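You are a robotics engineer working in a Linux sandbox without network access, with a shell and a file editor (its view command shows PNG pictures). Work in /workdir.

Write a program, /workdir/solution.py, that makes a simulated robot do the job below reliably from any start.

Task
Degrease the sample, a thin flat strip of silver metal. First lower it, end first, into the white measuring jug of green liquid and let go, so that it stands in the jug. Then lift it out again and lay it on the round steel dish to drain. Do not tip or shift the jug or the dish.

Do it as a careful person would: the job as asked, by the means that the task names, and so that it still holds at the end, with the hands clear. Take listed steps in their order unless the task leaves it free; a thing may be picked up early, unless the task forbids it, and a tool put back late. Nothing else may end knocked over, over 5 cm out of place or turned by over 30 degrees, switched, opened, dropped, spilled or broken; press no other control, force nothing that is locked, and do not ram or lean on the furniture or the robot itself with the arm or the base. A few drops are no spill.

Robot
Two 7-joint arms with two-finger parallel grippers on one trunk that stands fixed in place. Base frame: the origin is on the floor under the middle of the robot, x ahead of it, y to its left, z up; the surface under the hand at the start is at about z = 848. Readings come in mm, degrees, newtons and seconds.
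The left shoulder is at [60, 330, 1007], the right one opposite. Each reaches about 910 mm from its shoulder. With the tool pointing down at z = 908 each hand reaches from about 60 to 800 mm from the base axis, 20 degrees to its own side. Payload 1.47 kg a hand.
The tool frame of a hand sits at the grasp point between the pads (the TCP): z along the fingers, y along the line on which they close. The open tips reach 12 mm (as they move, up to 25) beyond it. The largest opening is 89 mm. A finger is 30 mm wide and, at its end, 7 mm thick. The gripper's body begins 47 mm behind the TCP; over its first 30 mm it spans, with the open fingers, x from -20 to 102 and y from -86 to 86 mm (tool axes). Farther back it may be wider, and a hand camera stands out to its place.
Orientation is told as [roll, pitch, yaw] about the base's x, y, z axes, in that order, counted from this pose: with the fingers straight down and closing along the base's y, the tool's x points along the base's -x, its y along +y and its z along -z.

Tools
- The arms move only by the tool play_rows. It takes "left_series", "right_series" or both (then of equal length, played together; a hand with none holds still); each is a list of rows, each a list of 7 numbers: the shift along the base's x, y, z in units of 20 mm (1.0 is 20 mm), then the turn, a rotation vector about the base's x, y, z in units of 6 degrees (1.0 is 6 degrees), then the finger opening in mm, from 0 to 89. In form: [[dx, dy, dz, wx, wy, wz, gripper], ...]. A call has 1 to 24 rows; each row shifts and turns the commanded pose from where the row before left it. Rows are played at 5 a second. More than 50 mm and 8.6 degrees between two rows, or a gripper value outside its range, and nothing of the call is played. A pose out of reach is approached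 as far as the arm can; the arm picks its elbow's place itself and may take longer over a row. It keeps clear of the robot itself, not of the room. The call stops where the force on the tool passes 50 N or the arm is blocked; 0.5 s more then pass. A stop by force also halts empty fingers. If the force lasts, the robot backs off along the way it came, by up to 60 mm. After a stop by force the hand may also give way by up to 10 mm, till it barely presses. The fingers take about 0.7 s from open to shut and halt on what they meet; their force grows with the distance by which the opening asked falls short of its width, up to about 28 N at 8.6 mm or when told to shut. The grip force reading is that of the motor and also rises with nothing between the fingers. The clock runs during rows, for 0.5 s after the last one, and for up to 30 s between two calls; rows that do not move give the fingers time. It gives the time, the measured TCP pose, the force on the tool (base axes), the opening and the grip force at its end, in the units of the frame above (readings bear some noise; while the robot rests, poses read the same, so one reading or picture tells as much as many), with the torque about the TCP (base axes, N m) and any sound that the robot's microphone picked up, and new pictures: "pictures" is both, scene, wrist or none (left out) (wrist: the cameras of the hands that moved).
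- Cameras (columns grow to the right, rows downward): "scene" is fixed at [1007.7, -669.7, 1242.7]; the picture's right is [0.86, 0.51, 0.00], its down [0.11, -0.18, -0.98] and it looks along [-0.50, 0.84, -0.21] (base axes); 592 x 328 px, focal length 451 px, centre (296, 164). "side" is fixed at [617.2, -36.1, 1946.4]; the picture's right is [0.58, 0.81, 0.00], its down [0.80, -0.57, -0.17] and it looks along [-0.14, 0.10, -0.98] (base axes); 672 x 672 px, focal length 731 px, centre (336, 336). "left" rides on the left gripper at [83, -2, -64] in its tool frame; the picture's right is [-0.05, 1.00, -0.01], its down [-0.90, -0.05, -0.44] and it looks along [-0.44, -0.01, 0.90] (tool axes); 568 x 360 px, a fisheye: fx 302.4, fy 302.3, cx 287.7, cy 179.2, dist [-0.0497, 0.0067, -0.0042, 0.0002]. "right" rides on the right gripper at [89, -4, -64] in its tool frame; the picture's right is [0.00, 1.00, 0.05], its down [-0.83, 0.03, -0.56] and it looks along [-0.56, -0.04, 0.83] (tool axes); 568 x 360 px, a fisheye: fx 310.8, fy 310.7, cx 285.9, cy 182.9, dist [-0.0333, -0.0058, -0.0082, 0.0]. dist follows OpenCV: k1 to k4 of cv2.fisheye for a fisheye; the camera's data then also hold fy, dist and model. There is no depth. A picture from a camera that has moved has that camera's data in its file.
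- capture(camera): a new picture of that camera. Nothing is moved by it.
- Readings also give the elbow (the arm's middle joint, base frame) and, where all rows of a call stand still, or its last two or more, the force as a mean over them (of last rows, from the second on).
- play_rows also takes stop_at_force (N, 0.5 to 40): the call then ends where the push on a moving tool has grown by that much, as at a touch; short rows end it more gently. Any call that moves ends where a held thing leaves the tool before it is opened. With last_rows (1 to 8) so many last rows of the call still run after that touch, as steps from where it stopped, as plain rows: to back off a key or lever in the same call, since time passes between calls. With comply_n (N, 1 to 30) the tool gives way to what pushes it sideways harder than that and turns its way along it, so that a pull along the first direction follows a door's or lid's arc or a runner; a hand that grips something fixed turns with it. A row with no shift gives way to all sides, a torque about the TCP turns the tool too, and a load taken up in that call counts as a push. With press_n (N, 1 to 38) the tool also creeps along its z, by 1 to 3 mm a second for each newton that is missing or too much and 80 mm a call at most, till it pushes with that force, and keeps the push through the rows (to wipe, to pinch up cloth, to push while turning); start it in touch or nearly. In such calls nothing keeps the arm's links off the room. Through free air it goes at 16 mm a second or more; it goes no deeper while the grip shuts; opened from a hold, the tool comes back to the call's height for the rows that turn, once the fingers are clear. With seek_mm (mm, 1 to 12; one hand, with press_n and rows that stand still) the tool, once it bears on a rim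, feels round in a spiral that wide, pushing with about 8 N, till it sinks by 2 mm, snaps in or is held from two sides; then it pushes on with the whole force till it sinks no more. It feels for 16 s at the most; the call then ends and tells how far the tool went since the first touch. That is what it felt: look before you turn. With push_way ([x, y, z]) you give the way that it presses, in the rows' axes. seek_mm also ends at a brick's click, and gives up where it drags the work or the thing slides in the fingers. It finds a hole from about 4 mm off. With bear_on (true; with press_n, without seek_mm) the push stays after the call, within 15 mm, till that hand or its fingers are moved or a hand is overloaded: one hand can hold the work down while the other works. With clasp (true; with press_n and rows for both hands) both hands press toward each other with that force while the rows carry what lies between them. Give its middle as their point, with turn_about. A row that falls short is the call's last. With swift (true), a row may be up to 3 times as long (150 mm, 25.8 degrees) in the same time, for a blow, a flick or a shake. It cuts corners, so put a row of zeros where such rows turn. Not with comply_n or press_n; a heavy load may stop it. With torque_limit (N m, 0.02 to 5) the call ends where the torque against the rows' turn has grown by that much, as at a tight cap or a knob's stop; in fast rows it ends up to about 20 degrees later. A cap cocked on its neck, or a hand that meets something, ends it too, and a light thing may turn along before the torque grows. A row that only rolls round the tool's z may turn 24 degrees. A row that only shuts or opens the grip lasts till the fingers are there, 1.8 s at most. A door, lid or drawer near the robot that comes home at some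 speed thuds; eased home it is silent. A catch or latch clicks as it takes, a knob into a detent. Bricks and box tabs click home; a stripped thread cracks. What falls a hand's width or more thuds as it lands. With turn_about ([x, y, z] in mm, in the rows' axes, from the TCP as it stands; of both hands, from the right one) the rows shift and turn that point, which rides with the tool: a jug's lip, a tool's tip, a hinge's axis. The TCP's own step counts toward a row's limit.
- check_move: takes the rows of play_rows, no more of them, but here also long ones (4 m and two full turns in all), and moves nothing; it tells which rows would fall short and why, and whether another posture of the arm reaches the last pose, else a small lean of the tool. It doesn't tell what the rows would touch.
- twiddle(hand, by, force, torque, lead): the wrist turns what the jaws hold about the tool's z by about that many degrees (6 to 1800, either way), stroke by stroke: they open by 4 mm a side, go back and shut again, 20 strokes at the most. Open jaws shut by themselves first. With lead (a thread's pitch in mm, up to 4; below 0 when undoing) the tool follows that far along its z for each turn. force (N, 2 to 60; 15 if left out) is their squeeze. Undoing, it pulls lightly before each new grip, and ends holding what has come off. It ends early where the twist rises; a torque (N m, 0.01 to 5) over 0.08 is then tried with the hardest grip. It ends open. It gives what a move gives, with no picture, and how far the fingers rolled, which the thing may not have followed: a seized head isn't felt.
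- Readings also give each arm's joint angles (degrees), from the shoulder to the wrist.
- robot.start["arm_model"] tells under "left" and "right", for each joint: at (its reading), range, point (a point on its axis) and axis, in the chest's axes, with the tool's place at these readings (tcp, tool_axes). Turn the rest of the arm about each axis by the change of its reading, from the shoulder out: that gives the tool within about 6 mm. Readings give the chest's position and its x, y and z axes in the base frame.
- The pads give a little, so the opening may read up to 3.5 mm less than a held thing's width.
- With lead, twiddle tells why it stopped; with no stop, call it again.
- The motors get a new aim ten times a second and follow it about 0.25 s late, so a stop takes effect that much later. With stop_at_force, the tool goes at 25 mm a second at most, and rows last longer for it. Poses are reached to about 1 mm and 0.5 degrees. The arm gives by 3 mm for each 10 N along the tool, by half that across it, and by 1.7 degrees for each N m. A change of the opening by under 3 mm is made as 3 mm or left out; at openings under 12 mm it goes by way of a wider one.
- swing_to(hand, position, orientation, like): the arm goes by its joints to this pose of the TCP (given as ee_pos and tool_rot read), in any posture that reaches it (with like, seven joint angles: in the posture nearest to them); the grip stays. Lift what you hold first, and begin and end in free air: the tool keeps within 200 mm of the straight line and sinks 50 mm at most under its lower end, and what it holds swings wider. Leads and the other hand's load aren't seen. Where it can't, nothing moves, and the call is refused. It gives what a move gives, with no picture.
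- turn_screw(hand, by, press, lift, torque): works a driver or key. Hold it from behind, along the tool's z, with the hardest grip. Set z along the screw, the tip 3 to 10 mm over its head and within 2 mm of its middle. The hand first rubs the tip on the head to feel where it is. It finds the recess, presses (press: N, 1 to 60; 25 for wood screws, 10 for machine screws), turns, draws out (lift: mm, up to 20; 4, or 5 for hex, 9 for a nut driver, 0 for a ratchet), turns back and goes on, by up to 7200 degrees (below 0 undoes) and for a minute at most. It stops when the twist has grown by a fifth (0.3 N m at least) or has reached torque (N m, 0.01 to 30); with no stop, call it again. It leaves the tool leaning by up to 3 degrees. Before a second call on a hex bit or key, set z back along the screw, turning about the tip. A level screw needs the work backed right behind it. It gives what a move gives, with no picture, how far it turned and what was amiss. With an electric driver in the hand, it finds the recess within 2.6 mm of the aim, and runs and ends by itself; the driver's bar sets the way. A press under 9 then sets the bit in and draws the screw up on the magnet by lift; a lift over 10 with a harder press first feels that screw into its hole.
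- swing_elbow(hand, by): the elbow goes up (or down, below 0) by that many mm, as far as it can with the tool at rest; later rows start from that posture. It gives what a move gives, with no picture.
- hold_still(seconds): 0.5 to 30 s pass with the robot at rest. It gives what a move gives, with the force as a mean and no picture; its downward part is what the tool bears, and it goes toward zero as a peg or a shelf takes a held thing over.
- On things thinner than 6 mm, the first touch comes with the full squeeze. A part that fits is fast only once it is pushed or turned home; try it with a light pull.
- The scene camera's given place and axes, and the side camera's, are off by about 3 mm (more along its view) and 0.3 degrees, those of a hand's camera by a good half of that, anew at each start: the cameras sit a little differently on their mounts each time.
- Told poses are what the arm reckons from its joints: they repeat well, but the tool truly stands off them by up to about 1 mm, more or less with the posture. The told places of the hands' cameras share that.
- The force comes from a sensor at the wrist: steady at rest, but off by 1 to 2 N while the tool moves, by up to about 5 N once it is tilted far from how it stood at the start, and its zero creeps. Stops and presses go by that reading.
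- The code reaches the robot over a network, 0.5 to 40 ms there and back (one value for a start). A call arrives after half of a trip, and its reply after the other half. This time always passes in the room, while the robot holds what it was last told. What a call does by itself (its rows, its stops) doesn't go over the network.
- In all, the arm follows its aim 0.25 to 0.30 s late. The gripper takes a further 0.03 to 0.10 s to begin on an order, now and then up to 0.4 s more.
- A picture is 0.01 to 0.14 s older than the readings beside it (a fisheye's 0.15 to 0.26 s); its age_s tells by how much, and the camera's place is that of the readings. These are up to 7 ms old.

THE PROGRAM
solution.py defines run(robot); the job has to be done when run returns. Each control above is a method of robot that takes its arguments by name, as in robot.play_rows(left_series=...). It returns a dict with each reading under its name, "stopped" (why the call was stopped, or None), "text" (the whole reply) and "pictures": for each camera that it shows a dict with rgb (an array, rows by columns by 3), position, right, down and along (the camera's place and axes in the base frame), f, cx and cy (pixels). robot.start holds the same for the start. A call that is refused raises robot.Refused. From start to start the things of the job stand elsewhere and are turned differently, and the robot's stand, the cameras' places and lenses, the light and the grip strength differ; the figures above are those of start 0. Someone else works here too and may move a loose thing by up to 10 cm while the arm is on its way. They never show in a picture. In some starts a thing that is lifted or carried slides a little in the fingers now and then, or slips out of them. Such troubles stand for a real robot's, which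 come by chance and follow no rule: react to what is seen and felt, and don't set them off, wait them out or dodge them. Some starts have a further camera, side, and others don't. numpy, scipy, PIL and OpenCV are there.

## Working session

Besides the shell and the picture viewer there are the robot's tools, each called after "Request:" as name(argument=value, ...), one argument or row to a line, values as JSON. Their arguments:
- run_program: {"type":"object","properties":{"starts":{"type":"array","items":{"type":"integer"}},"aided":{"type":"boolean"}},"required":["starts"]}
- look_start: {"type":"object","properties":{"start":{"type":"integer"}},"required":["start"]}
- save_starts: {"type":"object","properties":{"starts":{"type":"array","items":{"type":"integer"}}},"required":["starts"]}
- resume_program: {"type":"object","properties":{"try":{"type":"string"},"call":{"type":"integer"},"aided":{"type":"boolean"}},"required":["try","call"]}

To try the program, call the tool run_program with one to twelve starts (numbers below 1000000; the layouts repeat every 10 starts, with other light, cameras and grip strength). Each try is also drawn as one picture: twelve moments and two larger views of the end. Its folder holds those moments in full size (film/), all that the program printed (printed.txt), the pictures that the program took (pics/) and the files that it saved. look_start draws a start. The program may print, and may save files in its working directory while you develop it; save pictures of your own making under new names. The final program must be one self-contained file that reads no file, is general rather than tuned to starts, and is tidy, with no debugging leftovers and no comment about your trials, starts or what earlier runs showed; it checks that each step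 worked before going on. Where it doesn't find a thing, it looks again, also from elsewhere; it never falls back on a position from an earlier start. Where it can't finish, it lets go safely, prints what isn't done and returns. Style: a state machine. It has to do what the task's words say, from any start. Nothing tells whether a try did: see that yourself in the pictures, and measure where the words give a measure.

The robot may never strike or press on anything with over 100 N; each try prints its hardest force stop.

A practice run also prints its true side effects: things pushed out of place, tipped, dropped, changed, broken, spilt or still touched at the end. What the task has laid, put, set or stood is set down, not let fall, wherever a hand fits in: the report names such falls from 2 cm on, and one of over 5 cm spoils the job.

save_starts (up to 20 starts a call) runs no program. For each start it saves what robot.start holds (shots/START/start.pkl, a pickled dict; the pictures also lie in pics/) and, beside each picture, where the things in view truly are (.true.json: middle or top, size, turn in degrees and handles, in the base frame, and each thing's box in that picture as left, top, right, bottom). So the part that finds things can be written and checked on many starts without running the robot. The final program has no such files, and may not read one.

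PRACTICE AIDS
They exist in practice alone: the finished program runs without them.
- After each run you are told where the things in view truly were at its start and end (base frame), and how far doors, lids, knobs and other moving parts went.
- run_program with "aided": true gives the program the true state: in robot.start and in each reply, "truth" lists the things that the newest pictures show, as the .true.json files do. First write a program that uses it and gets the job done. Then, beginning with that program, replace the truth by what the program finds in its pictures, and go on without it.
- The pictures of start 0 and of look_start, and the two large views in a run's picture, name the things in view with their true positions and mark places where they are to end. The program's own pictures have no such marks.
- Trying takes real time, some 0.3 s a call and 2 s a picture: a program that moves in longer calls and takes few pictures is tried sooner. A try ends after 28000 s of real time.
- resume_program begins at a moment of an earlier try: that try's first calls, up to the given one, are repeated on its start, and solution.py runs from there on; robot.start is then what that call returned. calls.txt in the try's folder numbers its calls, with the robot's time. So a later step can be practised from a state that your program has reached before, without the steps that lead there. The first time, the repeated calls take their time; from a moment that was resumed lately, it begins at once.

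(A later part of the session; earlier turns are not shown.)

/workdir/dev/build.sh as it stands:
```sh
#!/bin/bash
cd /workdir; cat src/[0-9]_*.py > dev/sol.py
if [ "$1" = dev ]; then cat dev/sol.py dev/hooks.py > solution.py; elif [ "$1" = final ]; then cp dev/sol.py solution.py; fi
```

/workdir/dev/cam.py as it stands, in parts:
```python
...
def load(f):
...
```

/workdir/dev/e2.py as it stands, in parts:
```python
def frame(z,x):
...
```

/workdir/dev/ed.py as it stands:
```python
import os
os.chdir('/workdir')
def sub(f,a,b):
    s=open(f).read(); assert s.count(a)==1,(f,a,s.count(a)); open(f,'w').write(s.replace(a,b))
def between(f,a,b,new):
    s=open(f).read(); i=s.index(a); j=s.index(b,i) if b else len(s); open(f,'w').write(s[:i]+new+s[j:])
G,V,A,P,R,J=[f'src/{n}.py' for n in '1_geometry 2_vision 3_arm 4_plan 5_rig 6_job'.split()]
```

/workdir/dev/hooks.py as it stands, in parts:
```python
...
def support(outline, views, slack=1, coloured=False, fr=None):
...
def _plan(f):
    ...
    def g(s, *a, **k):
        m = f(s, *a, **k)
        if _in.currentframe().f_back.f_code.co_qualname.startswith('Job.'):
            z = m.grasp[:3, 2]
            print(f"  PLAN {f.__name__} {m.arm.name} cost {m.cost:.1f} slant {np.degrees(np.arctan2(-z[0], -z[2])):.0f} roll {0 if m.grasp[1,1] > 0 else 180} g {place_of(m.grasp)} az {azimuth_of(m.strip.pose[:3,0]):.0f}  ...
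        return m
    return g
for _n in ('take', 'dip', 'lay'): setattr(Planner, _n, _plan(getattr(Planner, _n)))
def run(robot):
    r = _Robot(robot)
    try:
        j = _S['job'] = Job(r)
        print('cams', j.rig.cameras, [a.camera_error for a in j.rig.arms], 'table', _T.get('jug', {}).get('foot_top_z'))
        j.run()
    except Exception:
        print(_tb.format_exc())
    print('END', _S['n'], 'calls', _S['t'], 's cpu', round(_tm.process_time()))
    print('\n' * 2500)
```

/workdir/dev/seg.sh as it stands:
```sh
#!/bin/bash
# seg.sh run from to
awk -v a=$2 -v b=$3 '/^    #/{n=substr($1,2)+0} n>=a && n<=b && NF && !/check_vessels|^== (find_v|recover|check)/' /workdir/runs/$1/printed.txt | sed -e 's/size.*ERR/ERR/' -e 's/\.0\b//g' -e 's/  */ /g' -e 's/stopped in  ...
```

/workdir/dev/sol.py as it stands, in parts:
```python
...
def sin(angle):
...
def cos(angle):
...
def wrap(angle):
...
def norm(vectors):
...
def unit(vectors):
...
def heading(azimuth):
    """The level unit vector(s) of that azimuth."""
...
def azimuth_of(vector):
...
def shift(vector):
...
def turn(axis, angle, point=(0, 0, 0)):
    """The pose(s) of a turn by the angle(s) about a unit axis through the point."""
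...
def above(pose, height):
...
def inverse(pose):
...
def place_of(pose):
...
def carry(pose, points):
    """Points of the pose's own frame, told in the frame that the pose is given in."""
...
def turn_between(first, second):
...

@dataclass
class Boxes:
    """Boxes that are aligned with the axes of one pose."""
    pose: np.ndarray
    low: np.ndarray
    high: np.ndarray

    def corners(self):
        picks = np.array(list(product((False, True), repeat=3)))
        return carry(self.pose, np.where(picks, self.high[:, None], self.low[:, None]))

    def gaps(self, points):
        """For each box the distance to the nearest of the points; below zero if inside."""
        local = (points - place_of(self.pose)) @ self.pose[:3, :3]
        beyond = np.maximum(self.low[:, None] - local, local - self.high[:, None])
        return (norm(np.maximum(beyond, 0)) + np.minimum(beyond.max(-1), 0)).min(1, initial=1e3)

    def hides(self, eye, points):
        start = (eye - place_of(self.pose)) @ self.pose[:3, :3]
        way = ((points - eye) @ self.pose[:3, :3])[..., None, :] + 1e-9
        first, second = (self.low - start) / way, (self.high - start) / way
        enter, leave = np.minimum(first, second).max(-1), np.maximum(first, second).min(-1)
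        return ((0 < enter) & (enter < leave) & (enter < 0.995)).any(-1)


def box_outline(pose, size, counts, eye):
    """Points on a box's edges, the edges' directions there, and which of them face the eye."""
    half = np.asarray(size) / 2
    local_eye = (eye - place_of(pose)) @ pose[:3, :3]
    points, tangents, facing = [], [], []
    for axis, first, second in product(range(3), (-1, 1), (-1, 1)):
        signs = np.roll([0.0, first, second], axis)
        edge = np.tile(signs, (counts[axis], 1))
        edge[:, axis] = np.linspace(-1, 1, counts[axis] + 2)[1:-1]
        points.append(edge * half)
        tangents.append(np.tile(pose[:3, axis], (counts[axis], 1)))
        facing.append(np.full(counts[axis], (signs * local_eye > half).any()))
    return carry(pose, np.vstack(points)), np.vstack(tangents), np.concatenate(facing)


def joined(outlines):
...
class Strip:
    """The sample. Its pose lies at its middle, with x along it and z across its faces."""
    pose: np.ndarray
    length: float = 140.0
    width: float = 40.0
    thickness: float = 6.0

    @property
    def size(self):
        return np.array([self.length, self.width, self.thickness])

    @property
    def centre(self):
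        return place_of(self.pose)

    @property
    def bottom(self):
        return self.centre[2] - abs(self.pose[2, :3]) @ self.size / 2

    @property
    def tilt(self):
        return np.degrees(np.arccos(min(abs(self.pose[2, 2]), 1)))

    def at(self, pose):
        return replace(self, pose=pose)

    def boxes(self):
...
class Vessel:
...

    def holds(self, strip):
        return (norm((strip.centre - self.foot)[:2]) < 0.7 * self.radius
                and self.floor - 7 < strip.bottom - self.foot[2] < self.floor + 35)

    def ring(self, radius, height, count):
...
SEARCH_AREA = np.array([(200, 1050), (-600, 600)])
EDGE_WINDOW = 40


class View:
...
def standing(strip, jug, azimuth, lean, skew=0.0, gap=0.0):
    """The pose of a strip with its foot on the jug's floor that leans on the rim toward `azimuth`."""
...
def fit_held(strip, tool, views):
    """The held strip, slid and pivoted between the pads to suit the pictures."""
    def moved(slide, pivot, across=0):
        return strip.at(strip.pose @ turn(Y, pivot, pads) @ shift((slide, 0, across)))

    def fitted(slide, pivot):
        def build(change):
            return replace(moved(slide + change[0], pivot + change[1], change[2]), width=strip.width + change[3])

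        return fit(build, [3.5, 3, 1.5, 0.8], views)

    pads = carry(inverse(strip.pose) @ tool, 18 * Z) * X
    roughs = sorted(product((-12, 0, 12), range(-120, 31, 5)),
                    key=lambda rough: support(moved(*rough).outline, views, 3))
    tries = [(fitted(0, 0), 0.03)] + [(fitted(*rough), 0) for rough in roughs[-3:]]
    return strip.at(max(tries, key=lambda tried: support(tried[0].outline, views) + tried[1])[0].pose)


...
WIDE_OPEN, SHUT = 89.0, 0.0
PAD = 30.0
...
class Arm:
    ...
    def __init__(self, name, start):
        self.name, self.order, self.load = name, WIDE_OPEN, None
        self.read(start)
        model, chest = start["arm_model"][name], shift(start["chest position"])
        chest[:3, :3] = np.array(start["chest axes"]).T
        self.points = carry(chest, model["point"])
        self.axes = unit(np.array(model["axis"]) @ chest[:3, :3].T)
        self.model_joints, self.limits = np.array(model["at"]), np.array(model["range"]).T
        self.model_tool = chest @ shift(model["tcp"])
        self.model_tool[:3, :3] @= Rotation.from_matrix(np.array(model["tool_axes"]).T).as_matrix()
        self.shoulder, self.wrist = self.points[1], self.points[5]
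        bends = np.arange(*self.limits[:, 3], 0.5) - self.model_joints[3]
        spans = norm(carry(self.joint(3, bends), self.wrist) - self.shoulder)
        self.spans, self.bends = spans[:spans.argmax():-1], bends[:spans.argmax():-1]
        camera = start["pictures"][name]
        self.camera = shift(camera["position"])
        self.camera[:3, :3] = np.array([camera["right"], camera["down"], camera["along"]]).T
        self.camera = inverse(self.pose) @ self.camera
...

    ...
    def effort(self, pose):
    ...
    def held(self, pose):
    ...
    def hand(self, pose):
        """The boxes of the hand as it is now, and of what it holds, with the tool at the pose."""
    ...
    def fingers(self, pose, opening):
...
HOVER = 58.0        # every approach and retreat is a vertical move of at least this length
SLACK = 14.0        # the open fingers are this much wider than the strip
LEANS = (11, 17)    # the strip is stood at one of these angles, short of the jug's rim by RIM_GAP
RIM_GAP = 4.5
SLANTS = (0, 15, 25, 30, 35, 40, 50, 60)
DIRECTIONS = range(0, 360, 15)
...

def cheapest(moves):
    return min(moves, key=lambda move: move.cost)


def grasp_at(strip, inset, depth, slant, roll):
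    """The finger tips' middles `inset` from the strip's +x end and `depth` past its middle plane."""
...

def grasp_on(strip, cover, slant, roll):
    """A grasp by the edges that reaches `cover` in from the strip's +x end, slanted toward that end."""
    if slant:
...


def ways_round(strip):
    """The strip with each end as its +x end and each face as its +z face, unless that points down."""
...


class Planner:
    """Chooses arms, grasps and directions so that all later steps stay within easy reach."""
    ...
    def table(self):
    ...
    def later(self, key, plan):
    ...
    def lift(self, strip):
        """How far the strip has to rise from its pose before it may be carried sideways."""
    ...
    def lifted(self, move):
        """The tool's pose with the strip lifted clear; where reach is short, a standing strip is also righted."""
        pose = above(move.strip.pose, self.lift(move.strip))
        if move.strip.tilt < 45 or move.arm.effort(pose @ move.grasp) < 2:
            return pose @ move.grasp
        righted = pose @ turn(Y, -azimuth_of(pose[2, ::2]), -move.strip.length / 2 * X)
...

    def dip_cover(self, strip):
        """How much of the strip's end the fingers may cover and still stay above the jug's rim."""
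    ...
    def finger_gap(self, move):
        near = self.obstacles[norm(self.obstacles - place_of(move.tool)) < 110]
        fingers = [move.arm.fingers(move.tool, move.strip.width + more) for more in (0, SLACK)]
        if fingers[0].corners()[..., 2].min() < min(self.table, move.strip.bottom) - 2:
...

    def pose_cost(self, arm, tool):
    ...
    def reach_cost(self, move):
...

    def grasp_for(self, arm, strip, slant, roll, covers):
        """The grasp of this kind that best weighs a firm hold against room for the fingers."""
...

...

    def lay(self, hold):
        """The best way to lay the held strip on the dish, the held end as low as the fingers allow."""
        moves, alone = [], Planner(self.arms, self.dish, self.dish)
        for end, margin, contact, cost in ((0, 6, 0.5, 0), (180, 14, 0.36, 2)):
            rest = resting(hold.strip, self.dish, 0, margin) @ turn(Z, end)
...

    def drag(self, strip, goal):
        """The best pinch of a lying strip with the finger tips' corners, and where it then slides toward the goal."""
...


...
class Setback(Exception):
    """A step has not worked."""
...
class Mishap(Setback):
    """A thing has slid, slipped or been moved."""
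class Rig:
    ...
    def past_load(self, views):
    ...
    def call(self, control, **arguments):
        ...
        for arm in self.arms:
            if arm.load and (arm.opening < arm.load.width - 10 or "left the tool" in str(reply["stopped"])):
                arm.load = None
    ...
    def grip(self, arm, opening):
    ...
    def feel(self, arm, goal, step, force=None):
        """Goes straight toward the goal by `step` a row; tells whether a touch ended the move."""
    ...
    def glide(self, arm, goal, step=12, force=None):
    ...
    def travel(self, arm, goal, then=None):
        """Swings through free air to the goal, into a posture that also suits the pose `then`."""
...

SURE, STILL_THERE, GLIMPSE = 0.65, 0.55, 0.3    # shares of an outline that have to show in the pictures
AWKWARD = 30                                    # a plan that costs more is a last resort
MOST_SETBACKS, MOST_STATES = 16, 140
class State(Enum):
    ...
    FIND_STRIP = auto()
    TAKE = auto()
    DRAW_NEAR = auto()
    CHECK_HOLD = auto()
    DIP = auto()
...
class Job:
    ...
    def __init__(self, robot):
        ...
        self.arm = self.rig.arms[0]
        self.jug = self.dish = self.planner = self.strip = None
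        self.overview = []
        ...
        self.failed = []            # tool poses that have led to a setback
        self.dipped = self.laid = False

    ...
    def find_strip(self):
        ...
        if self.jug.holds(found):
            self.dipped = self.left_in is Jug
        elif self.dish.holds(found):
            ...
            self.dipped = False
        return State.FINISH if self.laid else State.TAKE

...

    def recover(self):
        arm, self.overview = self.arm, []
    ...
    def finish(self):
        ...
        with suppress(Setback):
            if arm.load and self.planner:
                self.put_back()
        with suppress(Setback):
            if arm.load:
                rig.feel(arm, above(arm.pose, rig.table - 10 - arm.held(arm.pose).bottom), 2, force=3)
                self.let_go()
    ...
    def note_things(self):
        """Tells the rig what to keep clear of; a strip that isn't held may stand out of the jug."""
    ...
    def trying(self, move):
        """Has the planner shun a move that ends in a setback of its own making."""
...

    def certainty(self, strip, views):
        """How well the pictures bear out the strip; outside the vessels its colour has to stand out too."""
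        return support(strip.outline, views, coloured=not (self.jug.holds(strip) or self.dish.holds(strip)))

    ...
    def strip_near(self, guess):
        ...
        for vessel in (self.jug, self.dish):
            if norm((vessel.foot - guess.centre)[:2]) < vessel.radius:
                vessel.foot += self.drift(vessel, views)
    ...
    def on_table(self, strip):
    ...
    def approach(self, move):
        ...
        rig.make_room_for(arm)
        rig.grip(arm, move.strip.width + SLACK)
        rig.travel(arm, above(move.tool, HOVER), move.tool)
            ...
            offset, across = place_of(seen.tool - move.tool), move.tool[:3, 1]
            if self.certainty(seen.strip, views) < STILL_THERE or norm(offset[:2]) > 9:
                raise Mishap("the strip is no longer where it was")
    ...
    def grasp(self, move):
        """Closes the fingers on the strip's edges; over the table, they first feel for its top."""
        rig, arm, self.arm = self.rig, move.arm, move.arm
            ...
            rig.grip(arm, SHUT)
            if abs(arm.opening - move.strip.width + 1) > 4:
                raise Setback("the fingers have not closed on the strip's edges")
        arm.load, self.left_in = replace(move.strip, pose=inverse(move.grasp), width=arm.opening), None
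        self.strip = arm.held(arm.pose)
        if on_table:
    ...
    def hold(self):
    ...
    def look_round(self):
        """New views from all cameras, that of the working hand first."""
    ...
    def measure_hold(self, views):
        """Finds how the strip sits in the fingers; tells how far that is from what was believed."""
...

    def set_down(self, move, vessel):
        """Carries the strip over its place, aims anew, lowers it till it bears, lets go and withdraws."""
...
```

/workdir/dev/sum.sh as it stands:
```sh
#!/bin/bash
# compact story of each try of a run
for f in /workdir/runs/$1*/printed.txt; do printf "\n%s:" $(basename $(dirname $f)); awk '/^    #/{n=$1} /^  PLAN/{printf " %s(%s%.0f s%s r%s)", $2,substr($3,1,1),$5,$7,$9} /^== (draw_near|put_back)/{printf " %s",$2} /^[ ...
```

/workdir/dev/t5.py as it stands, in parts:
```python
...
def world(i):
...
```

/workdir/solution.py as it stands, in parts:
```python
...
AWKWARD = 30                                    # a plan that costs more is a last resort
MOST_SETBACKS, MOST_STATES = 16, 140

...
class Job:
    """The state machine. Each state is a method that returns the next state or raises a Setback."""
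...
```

```bash
cd /workdir/dev; cat > e1.py <<'E'
from ed import *
sub(G,'''    def at(self, pose):
''','''    @property
    def rise(self):
        """The slope toward its +x end."""
        return np.degrees(np.arcsin(np.clip(self.pose[2, 0], -1, 1)))

    def at(self, pose):
''')
sub(A,"self.name, self.order, self.load = name, WIDE_OPEN, None","self.name, self.order = name, WIDE_OPEN\n        self.load, self.grip_width = None, 0.0")
sub(R,"arm.opening < arm.load.width - 10","arm.opening < 0.7 * arm.grip_width")
between(P,'@dataclass\nclass Move','def cheapest','''@dataclass
class Move:
    """Where an arm takes or leaves the strip; `grasp` is the tool's pose in the strip's frame.

    With a `sag`, the strip arrives that much steeper, lands on its free end and pivots between the pads.
    A `path` holds the motions by which a grasped strip is rearranged, each from where it was grasped.
    """
    arm: Arm
    strip: Strip
    grasp: np.ndarray
    cost: float = 0.0
    sag: float = 0.0
    path: tuple = ()

    @property
    def tool(self):
        return self.strip.pose @ self.grasp

    @property
    def span(self):
        """The strip's size between the pads."""
        return abs(self.grasp[:3, 1]) @ self.strip.size

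    def to(self, pose):
        """The same hold with the strip at another pose, at the cost of the turn that leads there."""
        return replace(self, strip=self.strip.at(pose), cost=norm(turn_between(self.strip.pose, pose)) / 150)

    def pivoted(self, angle):
        """The grasp after the strip's free end has sunk by that angle."""
        return turn(Y, angle, carry(self.grasp, PAD_MIDDLE) * X) @ self.grasp

    def steeper(self, angle):
        """The state in which the strip has landed and has yet to pivot by that angle."""
        pose = self.strip.pose @ turn(Y, -angle, -self.strip.size * (0.5, 0, 0.5))
        return Move(self.arm, self.strip.at(pose), self.pivoted(angle))

    def held_as(self, hold):
        """The move with the hold as it has turned out above the place."""
        sag = hold.strip.rise - self.strip.rise
        sag *= sag > 8 and -5 < self.strip.rise < 45
        return replace(self, grasp=hold.pivoted(-sag), sag=sag)


''')
sub(V,"EDGE_WINDOW = 40\n","EDGE_WINDOW = 40\nPAD_MIDDLE = 18 * Z     # the point of the tool about which a held strip pivots\n")
sub(V,"tool, 18 * Z)","tool, PAD_MIDDLE)")
between(P,'def grasp_on','def ways_round','''def edge_grasp(strip, slant, roll, cover):
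    """A grasp by the edges that reaches `cover` in from the strip's +x end, slanted toward that end."""
    if slant:
        beyond = cover * cos(slant) / 2
        if strip.tilt < 45:
            beyond = min(beyond, cover * cos(slant) - PAD / 2 + 2)
        return grasp_at(strip, cover - beyond * cos(slant), beyond * sin(slant) + 0.5, slant, roll)
    return grasp_at(strip, cover - PAD / 2, strip.thickness / 2 + (3 if strip.tilt > 45 else -0.5), 0, roll)


def face_grasp(strip, slant, roll, cover):
    """The same by the faces."""
    return turn(X, 90) @ edge_grasp(replace(strip, width=strip.thickness, thickness=strip.width), slant, roll, cover)


''')
sub(P,'''        pose = above(move.strip.pose, self.lift(move.strip))
        if move.strip.tilt < 45 or move.arm.effort(pose @ move.grasp) < 2:
''','''        flat, move = move.strip.tilt < 45, move.steeper(move.sag)
        pose = above(move.strip.pose, self.lift(move.strip))
        if flat or move.arm.effort(pose @ move.grasp) < 2:
''')
sub(P,"move.strip.width + more","move.span + more")
between(P,'    def grasp_for','    def lay(','''    def best_cover(self, arm, strip, grasp, covers):
        """The grasp(cover) that best weighs a firm hold against room for the fingers."""
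        moves = []
        for cover in covers:
            move = Move(arm, strip, grasp(cover))
            gap = self.finger_gap(move)
            move.cost = (max(PAD - cover, 0) / 5) ** 2 + max(3 - gap, 0) ** 2
            moves.append(move)
            if gap > 3 or gap == -np.inf:
                break
        return cheapest(moves)

    def take(self, strip, onward):
        """The best way to take the strip for the step `onward`."""
        covers = np.arange(PAD if onward == self.lay else self.dip_cover(strip), 9, -1.5)
        if onward == self.lay and not self.jug.holds(strip):
            covers = [(strip.length + PAD) / 2, *covers]
        moves = []
        for turned, arm, slant, roll in product(ways_round(strip), self.arms, SLANTS, (0, 180)):
            move = self.best_cover(arm, turned, partial(edge_grasp, turned, slant, roll), covers)
            move.cost += slant / 40 + (slant / 36) ** 4
            if moves and move.cost >= cheapest(moves).cost:
                continue
            move.cost += self.reach_cost(move)
            if move.cost < np.inf:
                key = (onward.__name__, arm.name, slant, roll, move.grasp[0, 3] > strip.length / 4)
                move.cost += self.later(key, lambda: onward(move))
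            moves.append(move)
        return cheapest(moves)

    def retake_cost(self, strip, azimuth, lean):
        """What it costs to take the strip for the dish once it has been stood like this and has settled."""
        settled = strip.at(standing(strip, self.jug, azimuth, lean + 3))
        return self.later((azimuth, lean), lambda: self.take(settled, self.lay))

    def dip(self, hold):
        """The best way to stand the held strip in the jug, leaning away from the hand."""
        options = []
        for lean, azimuth in product(LEANS, DIRECTIONS):
            move = hold.to(standing(hold.strip, self.jug, azimuth, lean, gap=RIM_GAP))
            move.cost += (lean - LEANS[0]) / 2 + self.reach_cost(move)
            options.append((move, azimuth, lean))
        best = replace(hold, cost=np.inf)
        for move, azimuth, lean in sorted(options, key=lambda option: option[0].cost):
            if move.cost + 2 < best.cost:
                move.cost += self.retake_cost(hold.strip, azimuth, lean)
                best = cheapest([best, move])
        return best

''')
sub(P,"((0, 6, 0.5, 0), (180, 14, 0.36, 2)):","((0, 6, 0.5, 0), (180, 14, 0.36, np.inf if hold.sag else 2)):")
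between(P,'    def drag(',None,'''    def put_back(self, place, hold):
        """The best way to lay the held strip on the table, as the strip `place` lay."""
        moves = [hold.to(turned.pose) for turned in ways_round(place)] if place else []
        return cheapest([replace(hold, cost=np.inf)] + [replace(move, cost=self.reach_cost(move)) for move in moves])

    def pivoting(self, plan, hold):
        """The best move by a plan that lays the strip down, even if it hangs too steeply for that."""
        best = plan(hold)
        for sag in range(10, 80, 10):
            if 2 + sag / 4 < best.cost:
                move = plan(replace(hold, grasp=hold.pivoted(-sag), sag=sag))
                move.cost += sag / 4
                best = cheapest([best, move])
        return best

    def drag(self, strip, goal):
        """The best way to pinch a lying strip with the finger tips' corners and slide it toward the goal."""
        way, moves = (goal - strip.centre) * (1, 1, 0), []
        for turned, arm, slant, roll in product(ways_round(strip), self.arms, range(0, 51, 10), (0, 180)):
            depth = strip.thickness / 2 - 0.5 - PAD / 2 * sin(slant)
            pinch = Move(arm, turned, grasp_at(turned, 25, depth, slant, roll), slant / 20)
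            pinch.cost += self.reach_cost(pinch) if self.finger_gap(pinch) > 2 else np.inf
            for swerve in range(-60, 61, 20):
                step = min(norm(way), 80) * heading(azimuth_of(way) + swerve)
                stages = [pinch.to(shift(part * step) @ turned.pose) for part in (0.3, 0.6, 1)]
                free = pinch.cost < np.inf and all(
                    min(self.finger_gap(each), each.strip.boxes().gaps(self.obstacles)[0]) > 8 for each in stages)
                cost = max(self.pose_cost(arm, each.tool) for each in stages) if free else np.inf
                moves.append(replace(pinch, cost=pinch.cost + cost + abs(swerve) / 10, path=(shift(step + Z),)))
        return cheapest(moves)

    def way_in_jug(self, strip, azimuth):
        """Poses that right a standing strip on its foot, lift it a little and lean it toward the azimuth."""
        foot, axis = carry(strip.pose, -strip.length / 2 * X), unit(np.cross(strip.pose[:3, 0], Z))
        poses = [above(turn(axis, part * (90 - strip.rise), foot) @ strip.pose, 1.5) for part in (0.3, 0.65, 1)]
        middle = poses[-1].copy()
        middle[:3, 3] = self.jug.foot + (self.jug.floor + strip.length / 2 + 10) * Z
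        end = above(standing(strip, self.jug, azimuth, LEANS[0], gap=RIM_GAP), 10)
        return [*poses, middle, min(end, end @ turn(X, 180), key=lambda pose: norm(turn_between(middle, pose)))]

    def restand(self, strip):
        """The best way to stand the strip in the jug so that it can be taken well, or nearer to that."""
        retakes = {azimuth: self.retake_cost(strip, azimuth, LEANS[0]) for azimuth in DIRECTIONS}
        prospects = {azimuth: min(cost + 15 * (other != azimuth) + abs(wrap(other - azimuth)) / 4
                                  for other, cost in retakes.items()) for azimuth in DIRECTIONS}
        best, options = Move(self.arms[0], strip, np.eye(4), np.inf), []
        for turned, arm, grasp, slant, roll in product(ways_round(strip), self.arms, (edge_grasp, face_grasp),
                                                       range(0, 91, 15), (0, 180)):
            move = self.best_cover(arm, turned, partial(grasp, turned, slant, roll), np.arange(24, 7, -1.5))
            move.cost += self.pose_cost(arm, move.tool) + arm.effort(above(move.tool, HOVER))
            options += [(move.cost + cost, move, azimuth) for azimuth, cost in prospects.items()]
        for cost, move, azimuth in sorted(options, key=lambda option: option[0]):
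            if cost + 1 < best.cost:
                stages = [move.to(pose) for pose in self.way_in_jug(move.strip, azimuth)]
                cost += max(each.cost + self.pose_cost(each.arm, each.tool) + max(2 - self.finger_gap(each), 0) ** 2
                            for each in stages[2:])
                path = tuple(each.strip.pose @ inverse(move.strip.pose) for each in stages)
                best = cheapest([best, replace(move, cost=cost, path=path)])
        return best


''')
sub(J,"AWKWARD = 30 ","AWKWARD = 20 ")
sub(J,"    TAKE = auto()\n    DRAW_NEAR = auto()\n","    CHOOSE_GRASP = auto()\n    REARRANGE = auto()\n    TAKE = auto()\n")
sub(J,"self.planner = self.strip = None","self.planner = self.strip = self.move = None")
sub(J,"self.dipped = self.laid = False","self.dipped = self.laid = self.rearranged = False")
sub(J,"self.dipped = self.left_in is Jug","self.dipped |= self.left_in is Jug")
between(J,"        return State.FINISH if self.laid else State.TAKE","    def recover",'''        return State.FINISH if self.laid else State.CHOOSE_GRASP

    def choose_grasp(self):
        """A strip that can't be taken well is first stood anew in the jug, or slid nearer on the table."""
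        planner, strip = self.planner, self.strip
        self.move = planner.take(strip, planner.lay if self.dipped else planner.dip)
        if self.move.cost == np.inf or self.move.cost > AWKWARD and not self.rearranged:
            detour = None
            if self.jug.holds(strip):
                detour = planner.restand(strip)
            elif self.on_table(strip):
                strayed = norm(strip.centre - self.first_place.centre) > 25 and not self.rearranged
                detour = planner.drag(strip, self.first_place.centre if strayed else 450 * X)
            if detour and detour.cost < np.inf:
                self.move = detour
                return State.REARRANGE
        if self.move.cost == np.inf and self.dipped:
            self.move = planner.take(strip, planner.dip)
        if self.move.cost == np.inf:
            raise Setback("no hand can take the strip where it is")
        return State.TAKE

    def rearrange(self):
        """Leads the strip along the planned path, or back to its start if that is hindered."""
        self.grasp(self.move)
        passed = [self.arm.pose]
        try:
            with self.trying(self.move):
                for motion in self.move.path:
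                    self.rig.glide(self.arm, motion @ passed[0], 4, force=6)
                    passed.append(self.arm.pose)
            passed, self.rearranged = [], True
        finally:
            if self.arm.load:
                for pose in reversed(passed):
                    self.rig.glide(self.arm, pose, 4)
                self.touch_down(22)
                self.let_go()
        return State.FIND_STRIP

    def take(self):
        self.grasp(self.move)
        self.arm.load.width = self.strip.width = self.arm.opening
        self.first_cover, self.rearranged, hold = self.arm.cover(), False, self.hold()
        self.rig.glide(self.arm, above(hold.tool, 12), 3)
        self.rig.glide(self.arm, self.planner.lifted(hold), 10)
        return State.CHECK_HOLD

    def check_hold(self):
        """Chooses where the strip goes; one that has slid far out of the fingers had best be taken anew."""
        self.measure_hold(self.look_round())
        planner = self.planner
        steps = [(State.DIP, planner.dip),
                 (State.PUT_BACK, partial(planner.pivoting, partial(planner.put_back, self.free_place)))]
        if self.dipped:
            slid_out = self.arm.cover() < 0.7 * self.first_cover and self.jug.under(self.strip)
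            steps.insert(int(slid_out), (State.LAY, partial(planner.pivoting, planner.lay)))
        for state, plan in steps:
            self.move = plan(self.hold())
            if self.move.cost < np.inf:
                return state
        raise Setback("the strip can't be set down as it is held")

    def dip(self):
        return self.set_down(self.jug)

    def lay(self):
        return self.set_down(self.dish)

    def put_back(self):
        return self.set_down(None)

''')
sub(G,'''    def holds(self, strip):
        return (norm((strip.centre - self.foot)[:2]) < 0.7 * self.radius
                and self.floor - 7 < strip.bottom - self.foot[2] < self.floor + 35)
''','''    def under(self, strip):
        return norm((strip.centre - self.foot)[:2]) < self.radius

    def holds(self, strip):
        return (norm((strip.centre - self.foot)[:2]) < 0.7 * self.radius
                and self.floor - 7 < strip.bottom - self.foot[2] < self.floor + 35)
''')
sub(J,"if norm((vessel.foot - guess.centre)[:2]) < vessel.radius:","if vessel.under(guess):")
sub(J,'''            if arm.load and self.planner:
                self.put_back()
''','''            if arm.load and self.planner:
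                self.move = self.planner.pivoting(partial(self.planner.put_back, self.free_place), self.hold())
                if self.move.cost < np.inf:
                    self.put_back()
''')
sub(J,'''    def certainty(self, strip, views):''','''    def certainty(self, strip, views, slack=1):''')
sub(J,"return support(strip.outline, views, coloured=not","return support(strip.outline, views, slack, coloured=not")
sub(J,"rig.grip(arm, move.strip.width + SLACK)","rig.grip(arm, move.span + SLACK)")
sub(J,"self.certainty(seen.strip, views) < STILL_THERE","self.certainty(seen.strip, views, 3) < STILL_THERE")
sub(J,"0.65, 0.55, 0.3 ","0.65, 0.5, 0.3  ")
sub(J,'''Closes the fingers on the strip's edges;''','''Closes the fingers on the strip;''')
sub(J,'''abs(arm.opening - move.strip.width + 1) > 4:
                raise Setback("the fingers have not closed on the strip's edges")
        arm.load, self.left_in = replace(move.strip, pose=inverse(move.grasp), width=arm.opening), None
''','''abs(arm.opening - move.span + 1) > 4:
                raise Setback("the fingers have not closed squarely on the strip")
        arm.load, arm.grip_width, self.left_in = move.strip.at(inverse(move.grasp)), arm.opening, None
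''')
between(J,"    def set_down(",'\n\ndef run(','''    def aim(self, move, vessel):
        """Suits the move to the hold and to the vessel, as they show from above the place."""
        for attempt in range(4):
            views = self.look_round()
            slid = self.measure_hold(views)
            move = move.held_as(self.hold())
            if vessel and not attempt:
                drift = self.drift(vessel, self.rig.past_load(views[:1]))
                move.strip = move.strip.at(shift(drift) @ move.strip.pose)
            if self.planner.reach_cost(move) > move.cost + AWKWARD / 2:
                break
            self.rig.glide(self.arm, self.planner.lifted(move), 4)
            if slid < 8:
                return move
        raise Mishap("the strip has slid in the fingers")

    def touch_down(self, depth):
        if not self.rig.feel(self.arm, above(self.arm.pose, -depth), 1.5, force=2.5):
            raise Setback("the strip has found no support")

    def set_down(self, vessel):
        """Carries the strip over its place, lowers it till it bears, lets go and withdraws."""
        rig, arm = self.rig, self.arm
        with self.trying(self.move):
            rig.travel(arm, self.planner.lifted(self.move), self.move.tool)
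            move = self.aim(self.move, vessel)
            landing = move.steeper(move.sag).tool
            rig.glide(arm, above(landing, 20), 4, force=5)
            self.touch_down(32)
            offset = shift(place_of(arm.pose - landing))
            for angle in np.linspace(move.sag, 3, 6)[1:] if move.sag else ():
                rig.glide(arm, offset @ move.steeper(angle).tool, 3, force=8)
        self.left_in = type(vessel)
        self.let_go()
        return State.FIND_STRIP

    def let_go(self):
        arm = self.arm
        self.strip, arm.load = arm.held(arm.pose), None
        self.note_things()
        self.rig.grip(arm, arm.opening + SLACK)
        self.rig.glide(arm, above(arm.pose, HOVER), 8)
''')
sub('dev/hooks.py',"('take', 'dip', 'lay')","('take', 'dip', 'pivoting', 'restand', 'drag')")
sub('dev/hooks.py',"cost {m.cost:.1f} slant","cost {min(m.cost,999):.1f} slant")
sub('dev/hooks.py',"tool {place_of(m.tool)}\")","tool {place_of(m.tool)} span {m.span:.0f} sag {m.sag}\")")
sub('dev/sum.sh',"draw_near|put_back","rearrange|put_back")
E
python e1.py && cd .. && bash dev/build.sh dev && cd dev && cat > t11.py <<'E'
from t5 import *
import multiprocessing as mp
def one(a):
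    i,lean=a; arms,jug,dish,strip=world(i); P=Planner(arms,jug,dish); out=f'{i} lean {lean}:'; t=time.time()
    for az in range(0,360,30):
        s=strip.at(standing(strip,jug,az,lean)); o=''
        for k in range(4):
            m=P.take(s,P.lay)
            if m.cost<20 or (k and m.cost<np.inf): o+=f'{m.cost:.0f}'; break
            r=P.restand(s)
            if r.cost==np.inf: o+='X' if m.cost==np.inf else f'!{m.cost:.0f}'; break
            o+=('F' if r.span<10 else 'E')+f'{r.cost:.0f}>'
            s=strip.at(standing(strip,jug,azimuth_of((r.path[-1]@r.strip.pose)[:3,0]),14))
        out+=' '+o
    return out+f' {time.time()-t:.0f}s'
with mp.Pool(2) as p: print('\n'.join(p.map(one,[(int(i),32) for i in sys.argv[1]],1)))
E
OMP_NUM_THREADS=1 python t11.py 0123456789
```

```text
0 lean 32: 17 18 19 19 E17>3 E20>3 E21>3 E22>3 E21>3 18 17 17 24s
1 lean 32: 17 17 17 17 17 18 18 18 18 17 17 17 8s
2 lean 32: 16 16 E20>2 E21>2 E23>3 E22>3 E22>3 E25>3 E26>2 17 16 16 28s
3 lean 32: 16 16 16 F43>3 E33>2 E26>3 E25>3 E26>3 E27>3 F31>3 18 16 23s
4 lean 32: E29>12 E29>12 E31>12 F54>6 F45>6 E36>6 E32>6 E34>6 E36>6 F46>6 F54>6 E30>12 25s
5 lean 32: E24>7 E24>7 E25>7 E26>7 E31>7 E29>8 E30>8 E31>7 E32>8 E25>7 E24>7 E24>7 33s
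6 lean 32: 19 18 18 18 18 18 18 19 18 18 18 18 7s
7 lean 32: 18 18 18 18 E17>2 E19>2 E19>2 E19>2 E19>2 E17>2 18 18 23s
8 lean 32: 16 16 18 F52>3 F41>3 E32>2 E28>3 E28>3 E32>2 F44>3 F50>3 17 27s
9 lean 32: 17 17 18 E16>3 E18>3 E19>3 E19>3 E19>3 19 17 17 17 25s
```

```bash
cd /workdir/dev; cat > e2.py <<'E'
from ed import *
between(J,"AWKWARD = 20","MOST_SETBACKS,","AWKWARD_IN_JUG, AWKWARD_ON_TABLE = 14, 30       # a grasp that costs more is a last resort\n")
between(J,"        if self.move.cost == np.inf or self.move.cost > AWKWARD and","        if self.move.cost == np.inf and self.dipped",'''        cost, detour = 0 if self.rearranged and self.move.cost < np.inf else self.move.cost, None
        if cost > AWKWARD_IN_JUG and self.jug.holds(strip):
            detour = planner.restand(strip)
        elif cost > AWKWARD_ON_TABLE and self.on_table(strip):
            strayed = norm(strip.centre - self.first_place.centre) > 25 and not self.rearranged
            detour = planner.drag(strip, self.first_place.centre if strayed else 450 * X)
        if detour and detour.cost < np.inf:
            self.move = detour
            return State.REARRANGE
''')
sub(J,"move.cost + AWKWARD / 2:","move.cost + 10:")
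E
python e2.py; cat build.sh; cat > test_restand.py <<'E'

# ---- TEST: leave the strip awkwardly after the dip
_cg = Job.choose_grasp; _S['bad'] = 0
def _bad(s):
    global LEANS
    if s.dipped and s.jug.holds(s.strip) and _S['bad'] < 2:
        target = _S.setdefault('target', 90 + 15 * (int(s.jug.foot[0] * 1000) % 13))
        if abs(wrap(azimuth_of(s.strip.pose[:3, 0] * s.strip.pose[2, 0]) - target)) > 25:
            _S['bad'] += 1; keep = LEANS; LEANS = (28, 17)
            P = Planner(s.rig.arms, s.jug, s.dish); P.retake_cost = lambda strip, az, lean: 0 if az == target else 500
            s.move = P.restand(s.strip); LEANS = keep; print('TEST: target', target, 'cost', s.move.cost, 'span', s.move.span)
            if s.move.cost < np.inf: return State.REARRANGE
    if _S['bad'] in (1, 2): s.rearranged = False; _S['bad'] = 9
    return _cg(s)
Job.choose_grasp = _bad
E
cd ..; bash dev/build.sh dev; cat dev/test_restand.py >> solution.py
```

```text
#!/bin/bash
cd /workdir; cat src/[0-9]_*.py > dev/sol.py
if [ "$1" = dev ]; then cat dev/sol.py dev/hooks.py > solution.py; elif [ "$1" = final ]; then cp dev/sol.py solution.py; fi
```

Request:
run_program(
  starts=[160,163,164,168,162,165],
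  aided=true,
)

```text
start 160: the program ran to its end; ended at 356 s after 238 calls; force stops 0; side effects: none; picture: runs/012_start160/film.png
truly, at the start (base frame, mm): marked flat bar middle [425.0, -7.0, 851.0], turned -1.0 degrees; measuring jug middle [638.0, -18.0, 903.0], turned 27.0 degrees; steel parts dish middle [794.0, 87.0, 869.0], turned 111.0 degrees
truly, at the end (base frame, mm): marked flat bar middle [781.0, 89.0, 881.0], turned -15.0 degrees; measuring jug middle [639.0, -15.0, 903.0], turned 28.0 degrees; steel parts dish middle [794.0, 87.0, 869.0], turned 111.0 degrees; sanding block middle [570.0, -299.0, 863.0], turned -78.0 degrees

start 163: the program ran to its end; ended at 260 s after 179 calls; force stops 0; side effects: none; picture: runs/012_start163/film.png
truly, at the start (base frame, mm): marked flat bar middle [443.0, -157.0, 857.0], turned -42.0 degrees; measuring jug middle [799.0, -232.0, 909.0], turned -35.0 degrees; steel parts dish middle [626.0, -108.0, 875.0], turned -77.0 degrees
truly, at the end (base frame, mm): marked flat bar middle [641.0, -109.0, 886.0], turned -180.0 degrees; measuring jug middle [799.0, -233.0, 909.0], turned -36.0 degrees; steel parts dish middle [626.0, -108.0, 875.0], turned -77.0 degrees

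start 164: the program ran to its end; ended at 346 s after 249 calls; force stops 0; side effects: none; picture: runs/012_start164/film.png
truly, at the start (base frame, mm): marked flat bar middle [536.0, -274.0, 853.0], turned 52.0 degrees; measuring jug middle [842.0, -142.0, 905.0], turned 35.0 degrees; steel parts dish middle [833.0, 115.0, 871.0], turned -155.0 degrees
truly, at the end (base frame, mm): marked flat bar middle [825.0, 107.0, 882.0], turned -150.0 degrees; measuring jug middle [843.0, -142.0, 905.0], turned 33.0 degrees; steel parts dish middle [833.0, 115.0, 871.0], turned -155.0 degrees

start 168: the program ran to its end; ended at 321 s after 207 calls; force stops 0; side effects: none; picture: runs/012_start168/film.png
truly, at the start (base frame, mm): marked flat bar middle [732.0, 144.0, 861.0], turned -151.0 degrees; measuring jug middle [788.0, -86.0, 914.0], turned 143.0 degrees; steel parts dish middle [606.0, 11.0, 879.0], turned -49.0 degrees
truly, at the end (base frame, mm): marked flat bar middle [610.0, -2.0, 891.0], turned -75.0 degrees; measuring jug middle [790.0, -86.0, 914.0], turned 144.0 degrees; steel parts dish middle [606.0, 11.0, 879.0], turned -49.0 degrees; lift table pump handle middle [279.0, -407.0, 795.0], turned to 0.0 degrees (shut 0.0, open 40.0)
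truly, parts that move: lift table pump handle turns from 0 (shut) to 40 (open) degrees: 0 at the start, 0 to 0 on the way, 0 at the end

start 162: the program ran to its end; ended at 239 s after 157 calls; force stops 0; side effects: none; picture: runs/012_start162/film.png
truly, at the start (base frame, mm): marked flat bar middle [357.0, -94.0, 855.0], turned 26.0 degrees; measuring jug middle [721.0, 56.0, 908.0], turned -26.0 degrees; steel parts dish middle [575.0, 172.0, 873.0], turned -21.0 degrees
truly, at the end (base frame, mm): marked flat bar middle [585.0, 175.0, 885.0], turned 15.0 degrees; measuring jug middle [710.0, 52.0, 908.0], turned -34.0 degrees; steel parts dish middle [575.0, 172.0, 873.0], turned -21.0 degrees; sanding block middle [562.0, -245.0, 867.0], turned 0.0 degrees

start 165: the program ran to its end; ended at 314 s after 189 calls; force stops 0; side effects: none; picture: runs/012_start165/film.png
truly, at the start (base frame, mm): marked flat bar middle [601.0, -205.0, 851.0], turned -53.0 degrees; measuring jug middle [729.0, 66.0, 903.0], turned 48.0 degrees; steel parts dish middle [852.0, -44.0, 869.0], turned 177.0 degrees
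truly, at the end (base frame, mm): marked flat bar middle [871.0, -33.0, 882.0], turned -150.0 degrees; measuring jug middle [729.0, 69.0, 903.0], turned 51.0 degrees; steel parts dish middle [852.0, -44.0, 869.0], turned 177.0 degrees
```

```bash
cd /workdir; bash dev/sum.sh 012 650; echo; grep -n "moved" runs/012_start162/printed.txt
```

```text
012_start160: take(r8 s-0 r180) dip(r6 s1 r180) #68 TEST: target 105 cost 2527141270483185 span 4000000000000014; rearrange #87 REARRANGE: the hand has fallen short of its goal; #88 RECOVER: the hand has fallen short of its goal; dip(r5 s51 r180) #115 TEST: target 105 cost 2.279130942043169 span 400000000000001; rearrange take(r18 s40 r0) restand(r15 s45 r180) rearrange take(l4 s25 r0) #184 TAKE: slipped; take(l4 s30 r0) pivoting(l1 s30 r0) #238 Done: ; #238 END 238 calls 356 s cpu 82;

012_start162: take(l5 s-0 r180) dip(l4 s-1 r180) #65 TEST: target 165 cost 2.9416634447114918 span 4000000000000014; rearrange #83 !! moved jug [721, 56, 908] -> [709, 52, 908]; take(r52 s50 r180) restand(l29 s75 r180) rearrange take(l3 s25 r180) pivoting(l1 s23 r180) #156 Done: ; #156 END 156 calls 239.3 s cpu 56;

012_start163: take(r5 s-0 r180) dip(r5 s-0 r180) #51 DIP: slid; dip(r9 s-1 r180) #83 TEST: target 255 cost 7.84189096572239 span 39.90000000000001; rearrange #101 !! moved jug [799, -232, 909] -> [799, -234, 909]; take(r33 s50 r180) restand(r29 s45 r180) rearrange take(r4 s-0 r180) pivoting(r1 s0 r180) #179 Done: ; #179 END 179 calls 259.9 s cpu 60;

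012_start164: take(r16 s-0 r180) dip(r15 s1 r180) #72 TEST: target 210 cost 47.467124733699734 span 39.90000000000001; rearrange #92 REARRANGE: the hand has fallen short of its goal; #93 RECOVER: the hand has fallen short of its goal; pivoting(r999 s15 r180) dip(r14 s15 r180) #120 TEST: target 210 cost 47.95972068925347 span 39.90000000000001; rearrange #135 REARRANGE: slipped; take(r13 s35 r0) dip(r14 s35 r0) #176 DIP: slid; dip(r999 s55 r0) pivoting(r1 s55 r0) #203 LAY: slid; pivoting(r11 s67 r0) #249 Done: ; #249 END 249 calls 345.5 s cpu 94;

012_start165: take(r11 s-0 r180) #36 TAKE: GONE; take(r11 s-0 r180) dip(r10 s0 r180) #89 TEST: target 195 cost 4.402854388052477 span 4000000000000014; rearrange #110 !! moved jug [730, 66, 903] -> [726, 69, 903]; take(r51 s60 r0) restand(l37 s60 r180) rearrange #132 !! moved jug [726, 69, 903] -> [729, 69, 903]; take(r9 s25 r0) pivoting(r4 s29 r0) #189 Done: ; #189 END 189 calls 313.7 s cpu 82;

012_start168: take(l10 s-0 r180) #34 TAKE: GONE; take(l12 s-0 r180) dip(l9 s0 r180) #83 !! moved jug [788, -86, 914] -> [790, -86, 914]; #89 TEST: target 180 cost 770456082486076 span 4000000000000014; rearrange #116 TEST: target 180 cost 46.95776040143987 span 600000000000013; rearrange #124 REARRANGE: GONE; take(r18 s-0 r180) restand(r23 s-0 r180) rearrange take(r4 s15 r180) pivoting(r1 s14 r180) #207 Done: ; #207 END 207 calls 320.6 s cpu 62;

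75:   !! moved jug [721.0, 56.0, 908.0] -> [709.0, 52.0, 908.0]
```

```bash
cd /workdir; bash dev/seg.sh 012_start160 80 92 | cut -c1-125; bash dev/seg.sh 012_start164 85 94 | cut -c1-125;  bash dev/seg.sh 012_start168 116 124 | cut -c1-135; bash dev/seg.sh 012_start165 129 141 | cut -c1-125
```

```text
 #80 120s play_ r [648.9 -8.1 988.8] F[0.1 0.3 0. ] g40/27.7 bar [645, -11, 921] y-150 t77 rel [-39.9 1. 55. ] 
 #81 121s play_ r [640.8 -12.9 990.5] F[-0.1 0.2 -2.6] g40/28.2 bar [641, -14, 922] y-148 t81 rel [-40.4 1.2 55.3] 
 #82 123s play_ r [631.6 -16.1 994.7] F[0.5 0.4 1.7] g40/23 bar [642, -12, 922] y-147 t80 rel [-38.5 1.6 62.7] 
 #83 124s play_ r [622.1 -23. 993.6] F[0.3 0.6 4.4] g40/28 bar [637, -15, 922] y-148 t85 rel [-38.8 1.1 62.5] 
 #84 126s play_ r [612.3 -30.8 999. ] F[-0.2 -0.4 0.2] g40.4/0 bar [632, -21, 922] y-111 t90 
 #85 128s play_ r [613.5 -24.5 1001. ] F[-1. 0.4 -0.3] g40/27.7 bar [632, -14, 923] y-60 t89 rel [-34.8 0.7 73. ] STOP
 #86 130s play_ r [612.4 -31.5 998.6] F[-0.2 0.9 -1.2] g40/27.4 bar [635, -20, 922] y17 t92 rel [-35.6 0.5 72.4] 
 #87 131s play_ r [623.2 -25. 998.1] F[0.2 -1.9 4.6] g40/27.7 bar [641, -16, 922] y-151 t88 rel [-40.4 1.2 67.5] 
REARRANGE: the hand has fallen short of its goal
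 #88 133s play_ r [621.6 -22.7 1051.2] F[-0.1 0.3 -2.4] g40/28 bar [639, -13, 975] y-159 t88 rel [-39.8 0.8 68. ] 
RECOVER: the hand has fallen short of its goal
 SEE measure_hold v19 sup 0.65 [0.53, 0.82, 0.48, 0] strip [638.2 -12.5 964.7] az -144.8 tilt 84.5 ERR [-0.8 0.5 -10.3] (yaw 
 PLAN dip right cost 4.7 slant 51 roll 180 g [87.6 0. 11.1] az 30 rise 79 tool [647.2 -9.4 1008.7] span 40 sag 0
== dip #98 t=135 cpu=43
 #85 127s play_ r [841.5 -152.1 988.6] F[-1.6 0.1 -2.9] g39.9/23.7 bar [851, -151, 925] y2 t82 rel [-54.2 -0.5 34.6] 
 #86 128s play_ r [831.7 -152.7 991.7] F[-1.6 0.6 1. ] g39.9/23.1 bar [848, -151, 924] y-3 t86 rel [-58.4 -1. 37.9] 
 #87 129s play_ r [821.6 -152.5 990. ] F[-2. 0.5 3.6] g39.9/23.6 bar [843, -151, 924] y-178 t90 rel [-58.2 -1.1 37.8] 
 #88 131s play_ r [808.2 -152.3 990.3] F[-1.4 0.2 -2.9] g39.9/23.5 bar [830, -151, 924] y99 t90 rel [-58.2 -1.2 38.5] 
 #89 132s play_ r [821.1 -152.8 991.3] F[-1.6 0.4 -2.4] g39.9/23.4 bar [843, -151, 925] y-167 t91 rel [-58.6 -1.3 38. ] 
 #90 133s play_ r [831.9 -151.9 992.2] F[-1.6 0.5 -2.7] g39.9/23.2 bar [849, -151, 925] y-1 t86 rel [-57.7 -0.4 38.5] 
 #91 134s play_ r [841.8 -152.5 992.2] F[-1.1 0.3 3.2] g39.9/23.4 bar [853, -151, 924] y-1 t82 rel [-58. -0.9 37.6] 
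 #92 136s play_ r [850.4 -152.5 992.6] F[-2.8 0.2 6.7] g39.9/23.7 bar [858, -151, 924] y-1 t78 rel [-57.5 -0.6 38.3] 
REARRANGE: the hand has fallen short of its goal
 #93 138s play_ r [850.1 -152.9 1110.2] F[-0.9 0.6 -3.2] g39.9/22.9 bar [856, -151, 1041] y-1 t77 rel [-58.2 -1.2 38. ] 
RECOVER: the hand has fallen short of its goal
 SEE measure_hold v22 sup 0.89 [0.69, 0.98, 0.97, 0.31] strip [856.4 -152.5 1044. ] az 0.1 tilt 77 ERR [0.4 -0.5 3. ] (yaw -1
 PLAN pivoting right cost 999 slant 15 roll 180 g [63.1 0. 21.2] az 0 rise 13.6 tool [903. 113.9 919.2] span 40 sag 0
 PLAN dip right cost 13.7 slant 15 roll 180 g [63.1 0. 21.2] az 30 rise 79 tool [842.1 -144.5 989. ] span 40 sag 0
== dip #103 t=141 cpu=41
 #116 178s swing r [752.8 -146.3 1058.9] F[-0.4 -0.2 0.2] g53.5/0.1 dq 0 bar [808, -88, 924] y58 t59 
 SEE drift v21 sup 0.71 [0.71, 0.71] jug [804.2 -96.5 969.5] r 47.9 h 111.3 handle 142 ERR [-0.4 0.1 0.5] yaw 144
 SEE strip_near v22 sup 0.83 [0.82, 0.84] strip [809.5 -87.1 924. ] az 59.7 tilt 61 ERR [1.5 0.9 -0. ] (yaw 58 tilt 59)
TEST: target 180 cost 46.95776040143987 span 6.000000000000013
== rearrange #118 t=179 cpu=34
 #119 183s swing r [543.2 -261.1 1142.1] F[-0.1 -0.4 0.1] g53.5/0.1 dq 1 bar [808, -88, 924] y58 t59 
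 #120 184s swing r [334.7 -374.7 1225.5] F[-0.6 -0.3 0. ] g53.5/0.1 dq 9 bar [808, -88, 924] y58 t59 
 #121 186s play_ l [327. 374.9 1223.7] F[0.2 -0.4 1.1] g19.6/0 bar [808, -88, 924] y58 t59 
 #122 188s swing l [572. 164.3 1138.5] F[0.2 -0.2 0.8] g19.6/0 dq 0 bar [808, -88, 924] y58 t59 
 #123 190s swing l [816.5 -45.3 1052.6] F[0.3 -0.1 1.4] g19.6/0.1 dq 1 bar [808, -88, 924] y58 t59 
 #124 192s play_ l [815.5 -45.6 1026.4] F[-0.1 -0.6 1.2] g19.6/0.1 bar [808, -88, 924] y58 t59 
 SEE approach v23 sup 0.22 [0.22] strip [809. -86.9 923.9] az 58.2 tilt 61 ERR [1. 1.1 -0.1] (yaw 58 tilt 59)
REARRANGE: the strip is no longer where it was
 #131 221s play_ l [657.7 38.5 978.1] F[0.2 0.2 0. ] g53.6/0 bar [706, 52, 914] y-164 t121 
 #132 223s play_ l [657.7 38.9 978.7] F[1.9 1.7 -0.1] g40/27.2 bar [706, 52, 914] y-165 t121 rel [-33. 1.1 74.8] 
 !! moved jug [726, 69, 903] -> [729, 69, 903]
 #133 225s play_ l [678.2 45.4 992. ] F[0.2 0.6 -2.1] g40/26.9 bar [717, 56, 920] y-165 t113 rel [-32.2 0.9 75.9] 
 #134 228s play_ l [705.3 52.4 1003.6] F[0.5 0.1 -2.5] g40/27.1 bar [730, 59, 925] y-168 t101 rel [-32.2 0.4 76.1] 
 #135 230s play_ l [733.7 61.3 1006.8] F[-0.1 -0.2 -2.4] g40/26.7 bar [743, 64, 925] y118 t90 rel [-32.1 0.4 75.9] 
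 #136 232s play_ l [706.6 52.4 1015.5] F[0.5 0.2 -2.6] g40/26.7 bar [715, 54, 934] y74 t90 rel [-32.5 0.9 75.2] 
 #137 235s play_ l [747.1 55.9 1014.2] F[0.1 -0.5 -2.7] g40/26.6 bar [741, 55, 932] y2 t79 rel [-32.5 1.2 75.7] 
 #138 237s play_ l [747.1 55.8 1003.9] F[0.6 -0.3 -2.1] g40/26.6 bar [741, 55, 922] y2 t79 rel [-32.4 1.1 75.4] STOP
 #139 238s play_ l [747.1 55.8 1003.9] F[0.3 -0.2 -0.4] g53.6/0.1 bar [745, 54, 921] y-1 t77 
 #140 241s play_ l [745.4 56.3 1061.3] F[0. -0.5 0.2] g53.6/0 bar [745, 54, 921] y-1 t77 
== find_strip #140 t=241 cpu=67
 #141 243s swing l [704.5 105.3 1065.2] F[0.7 -0.5 -0.1] g53.6/0.1 dq 1 bar [745, 54, 921] y-1 t77 
```

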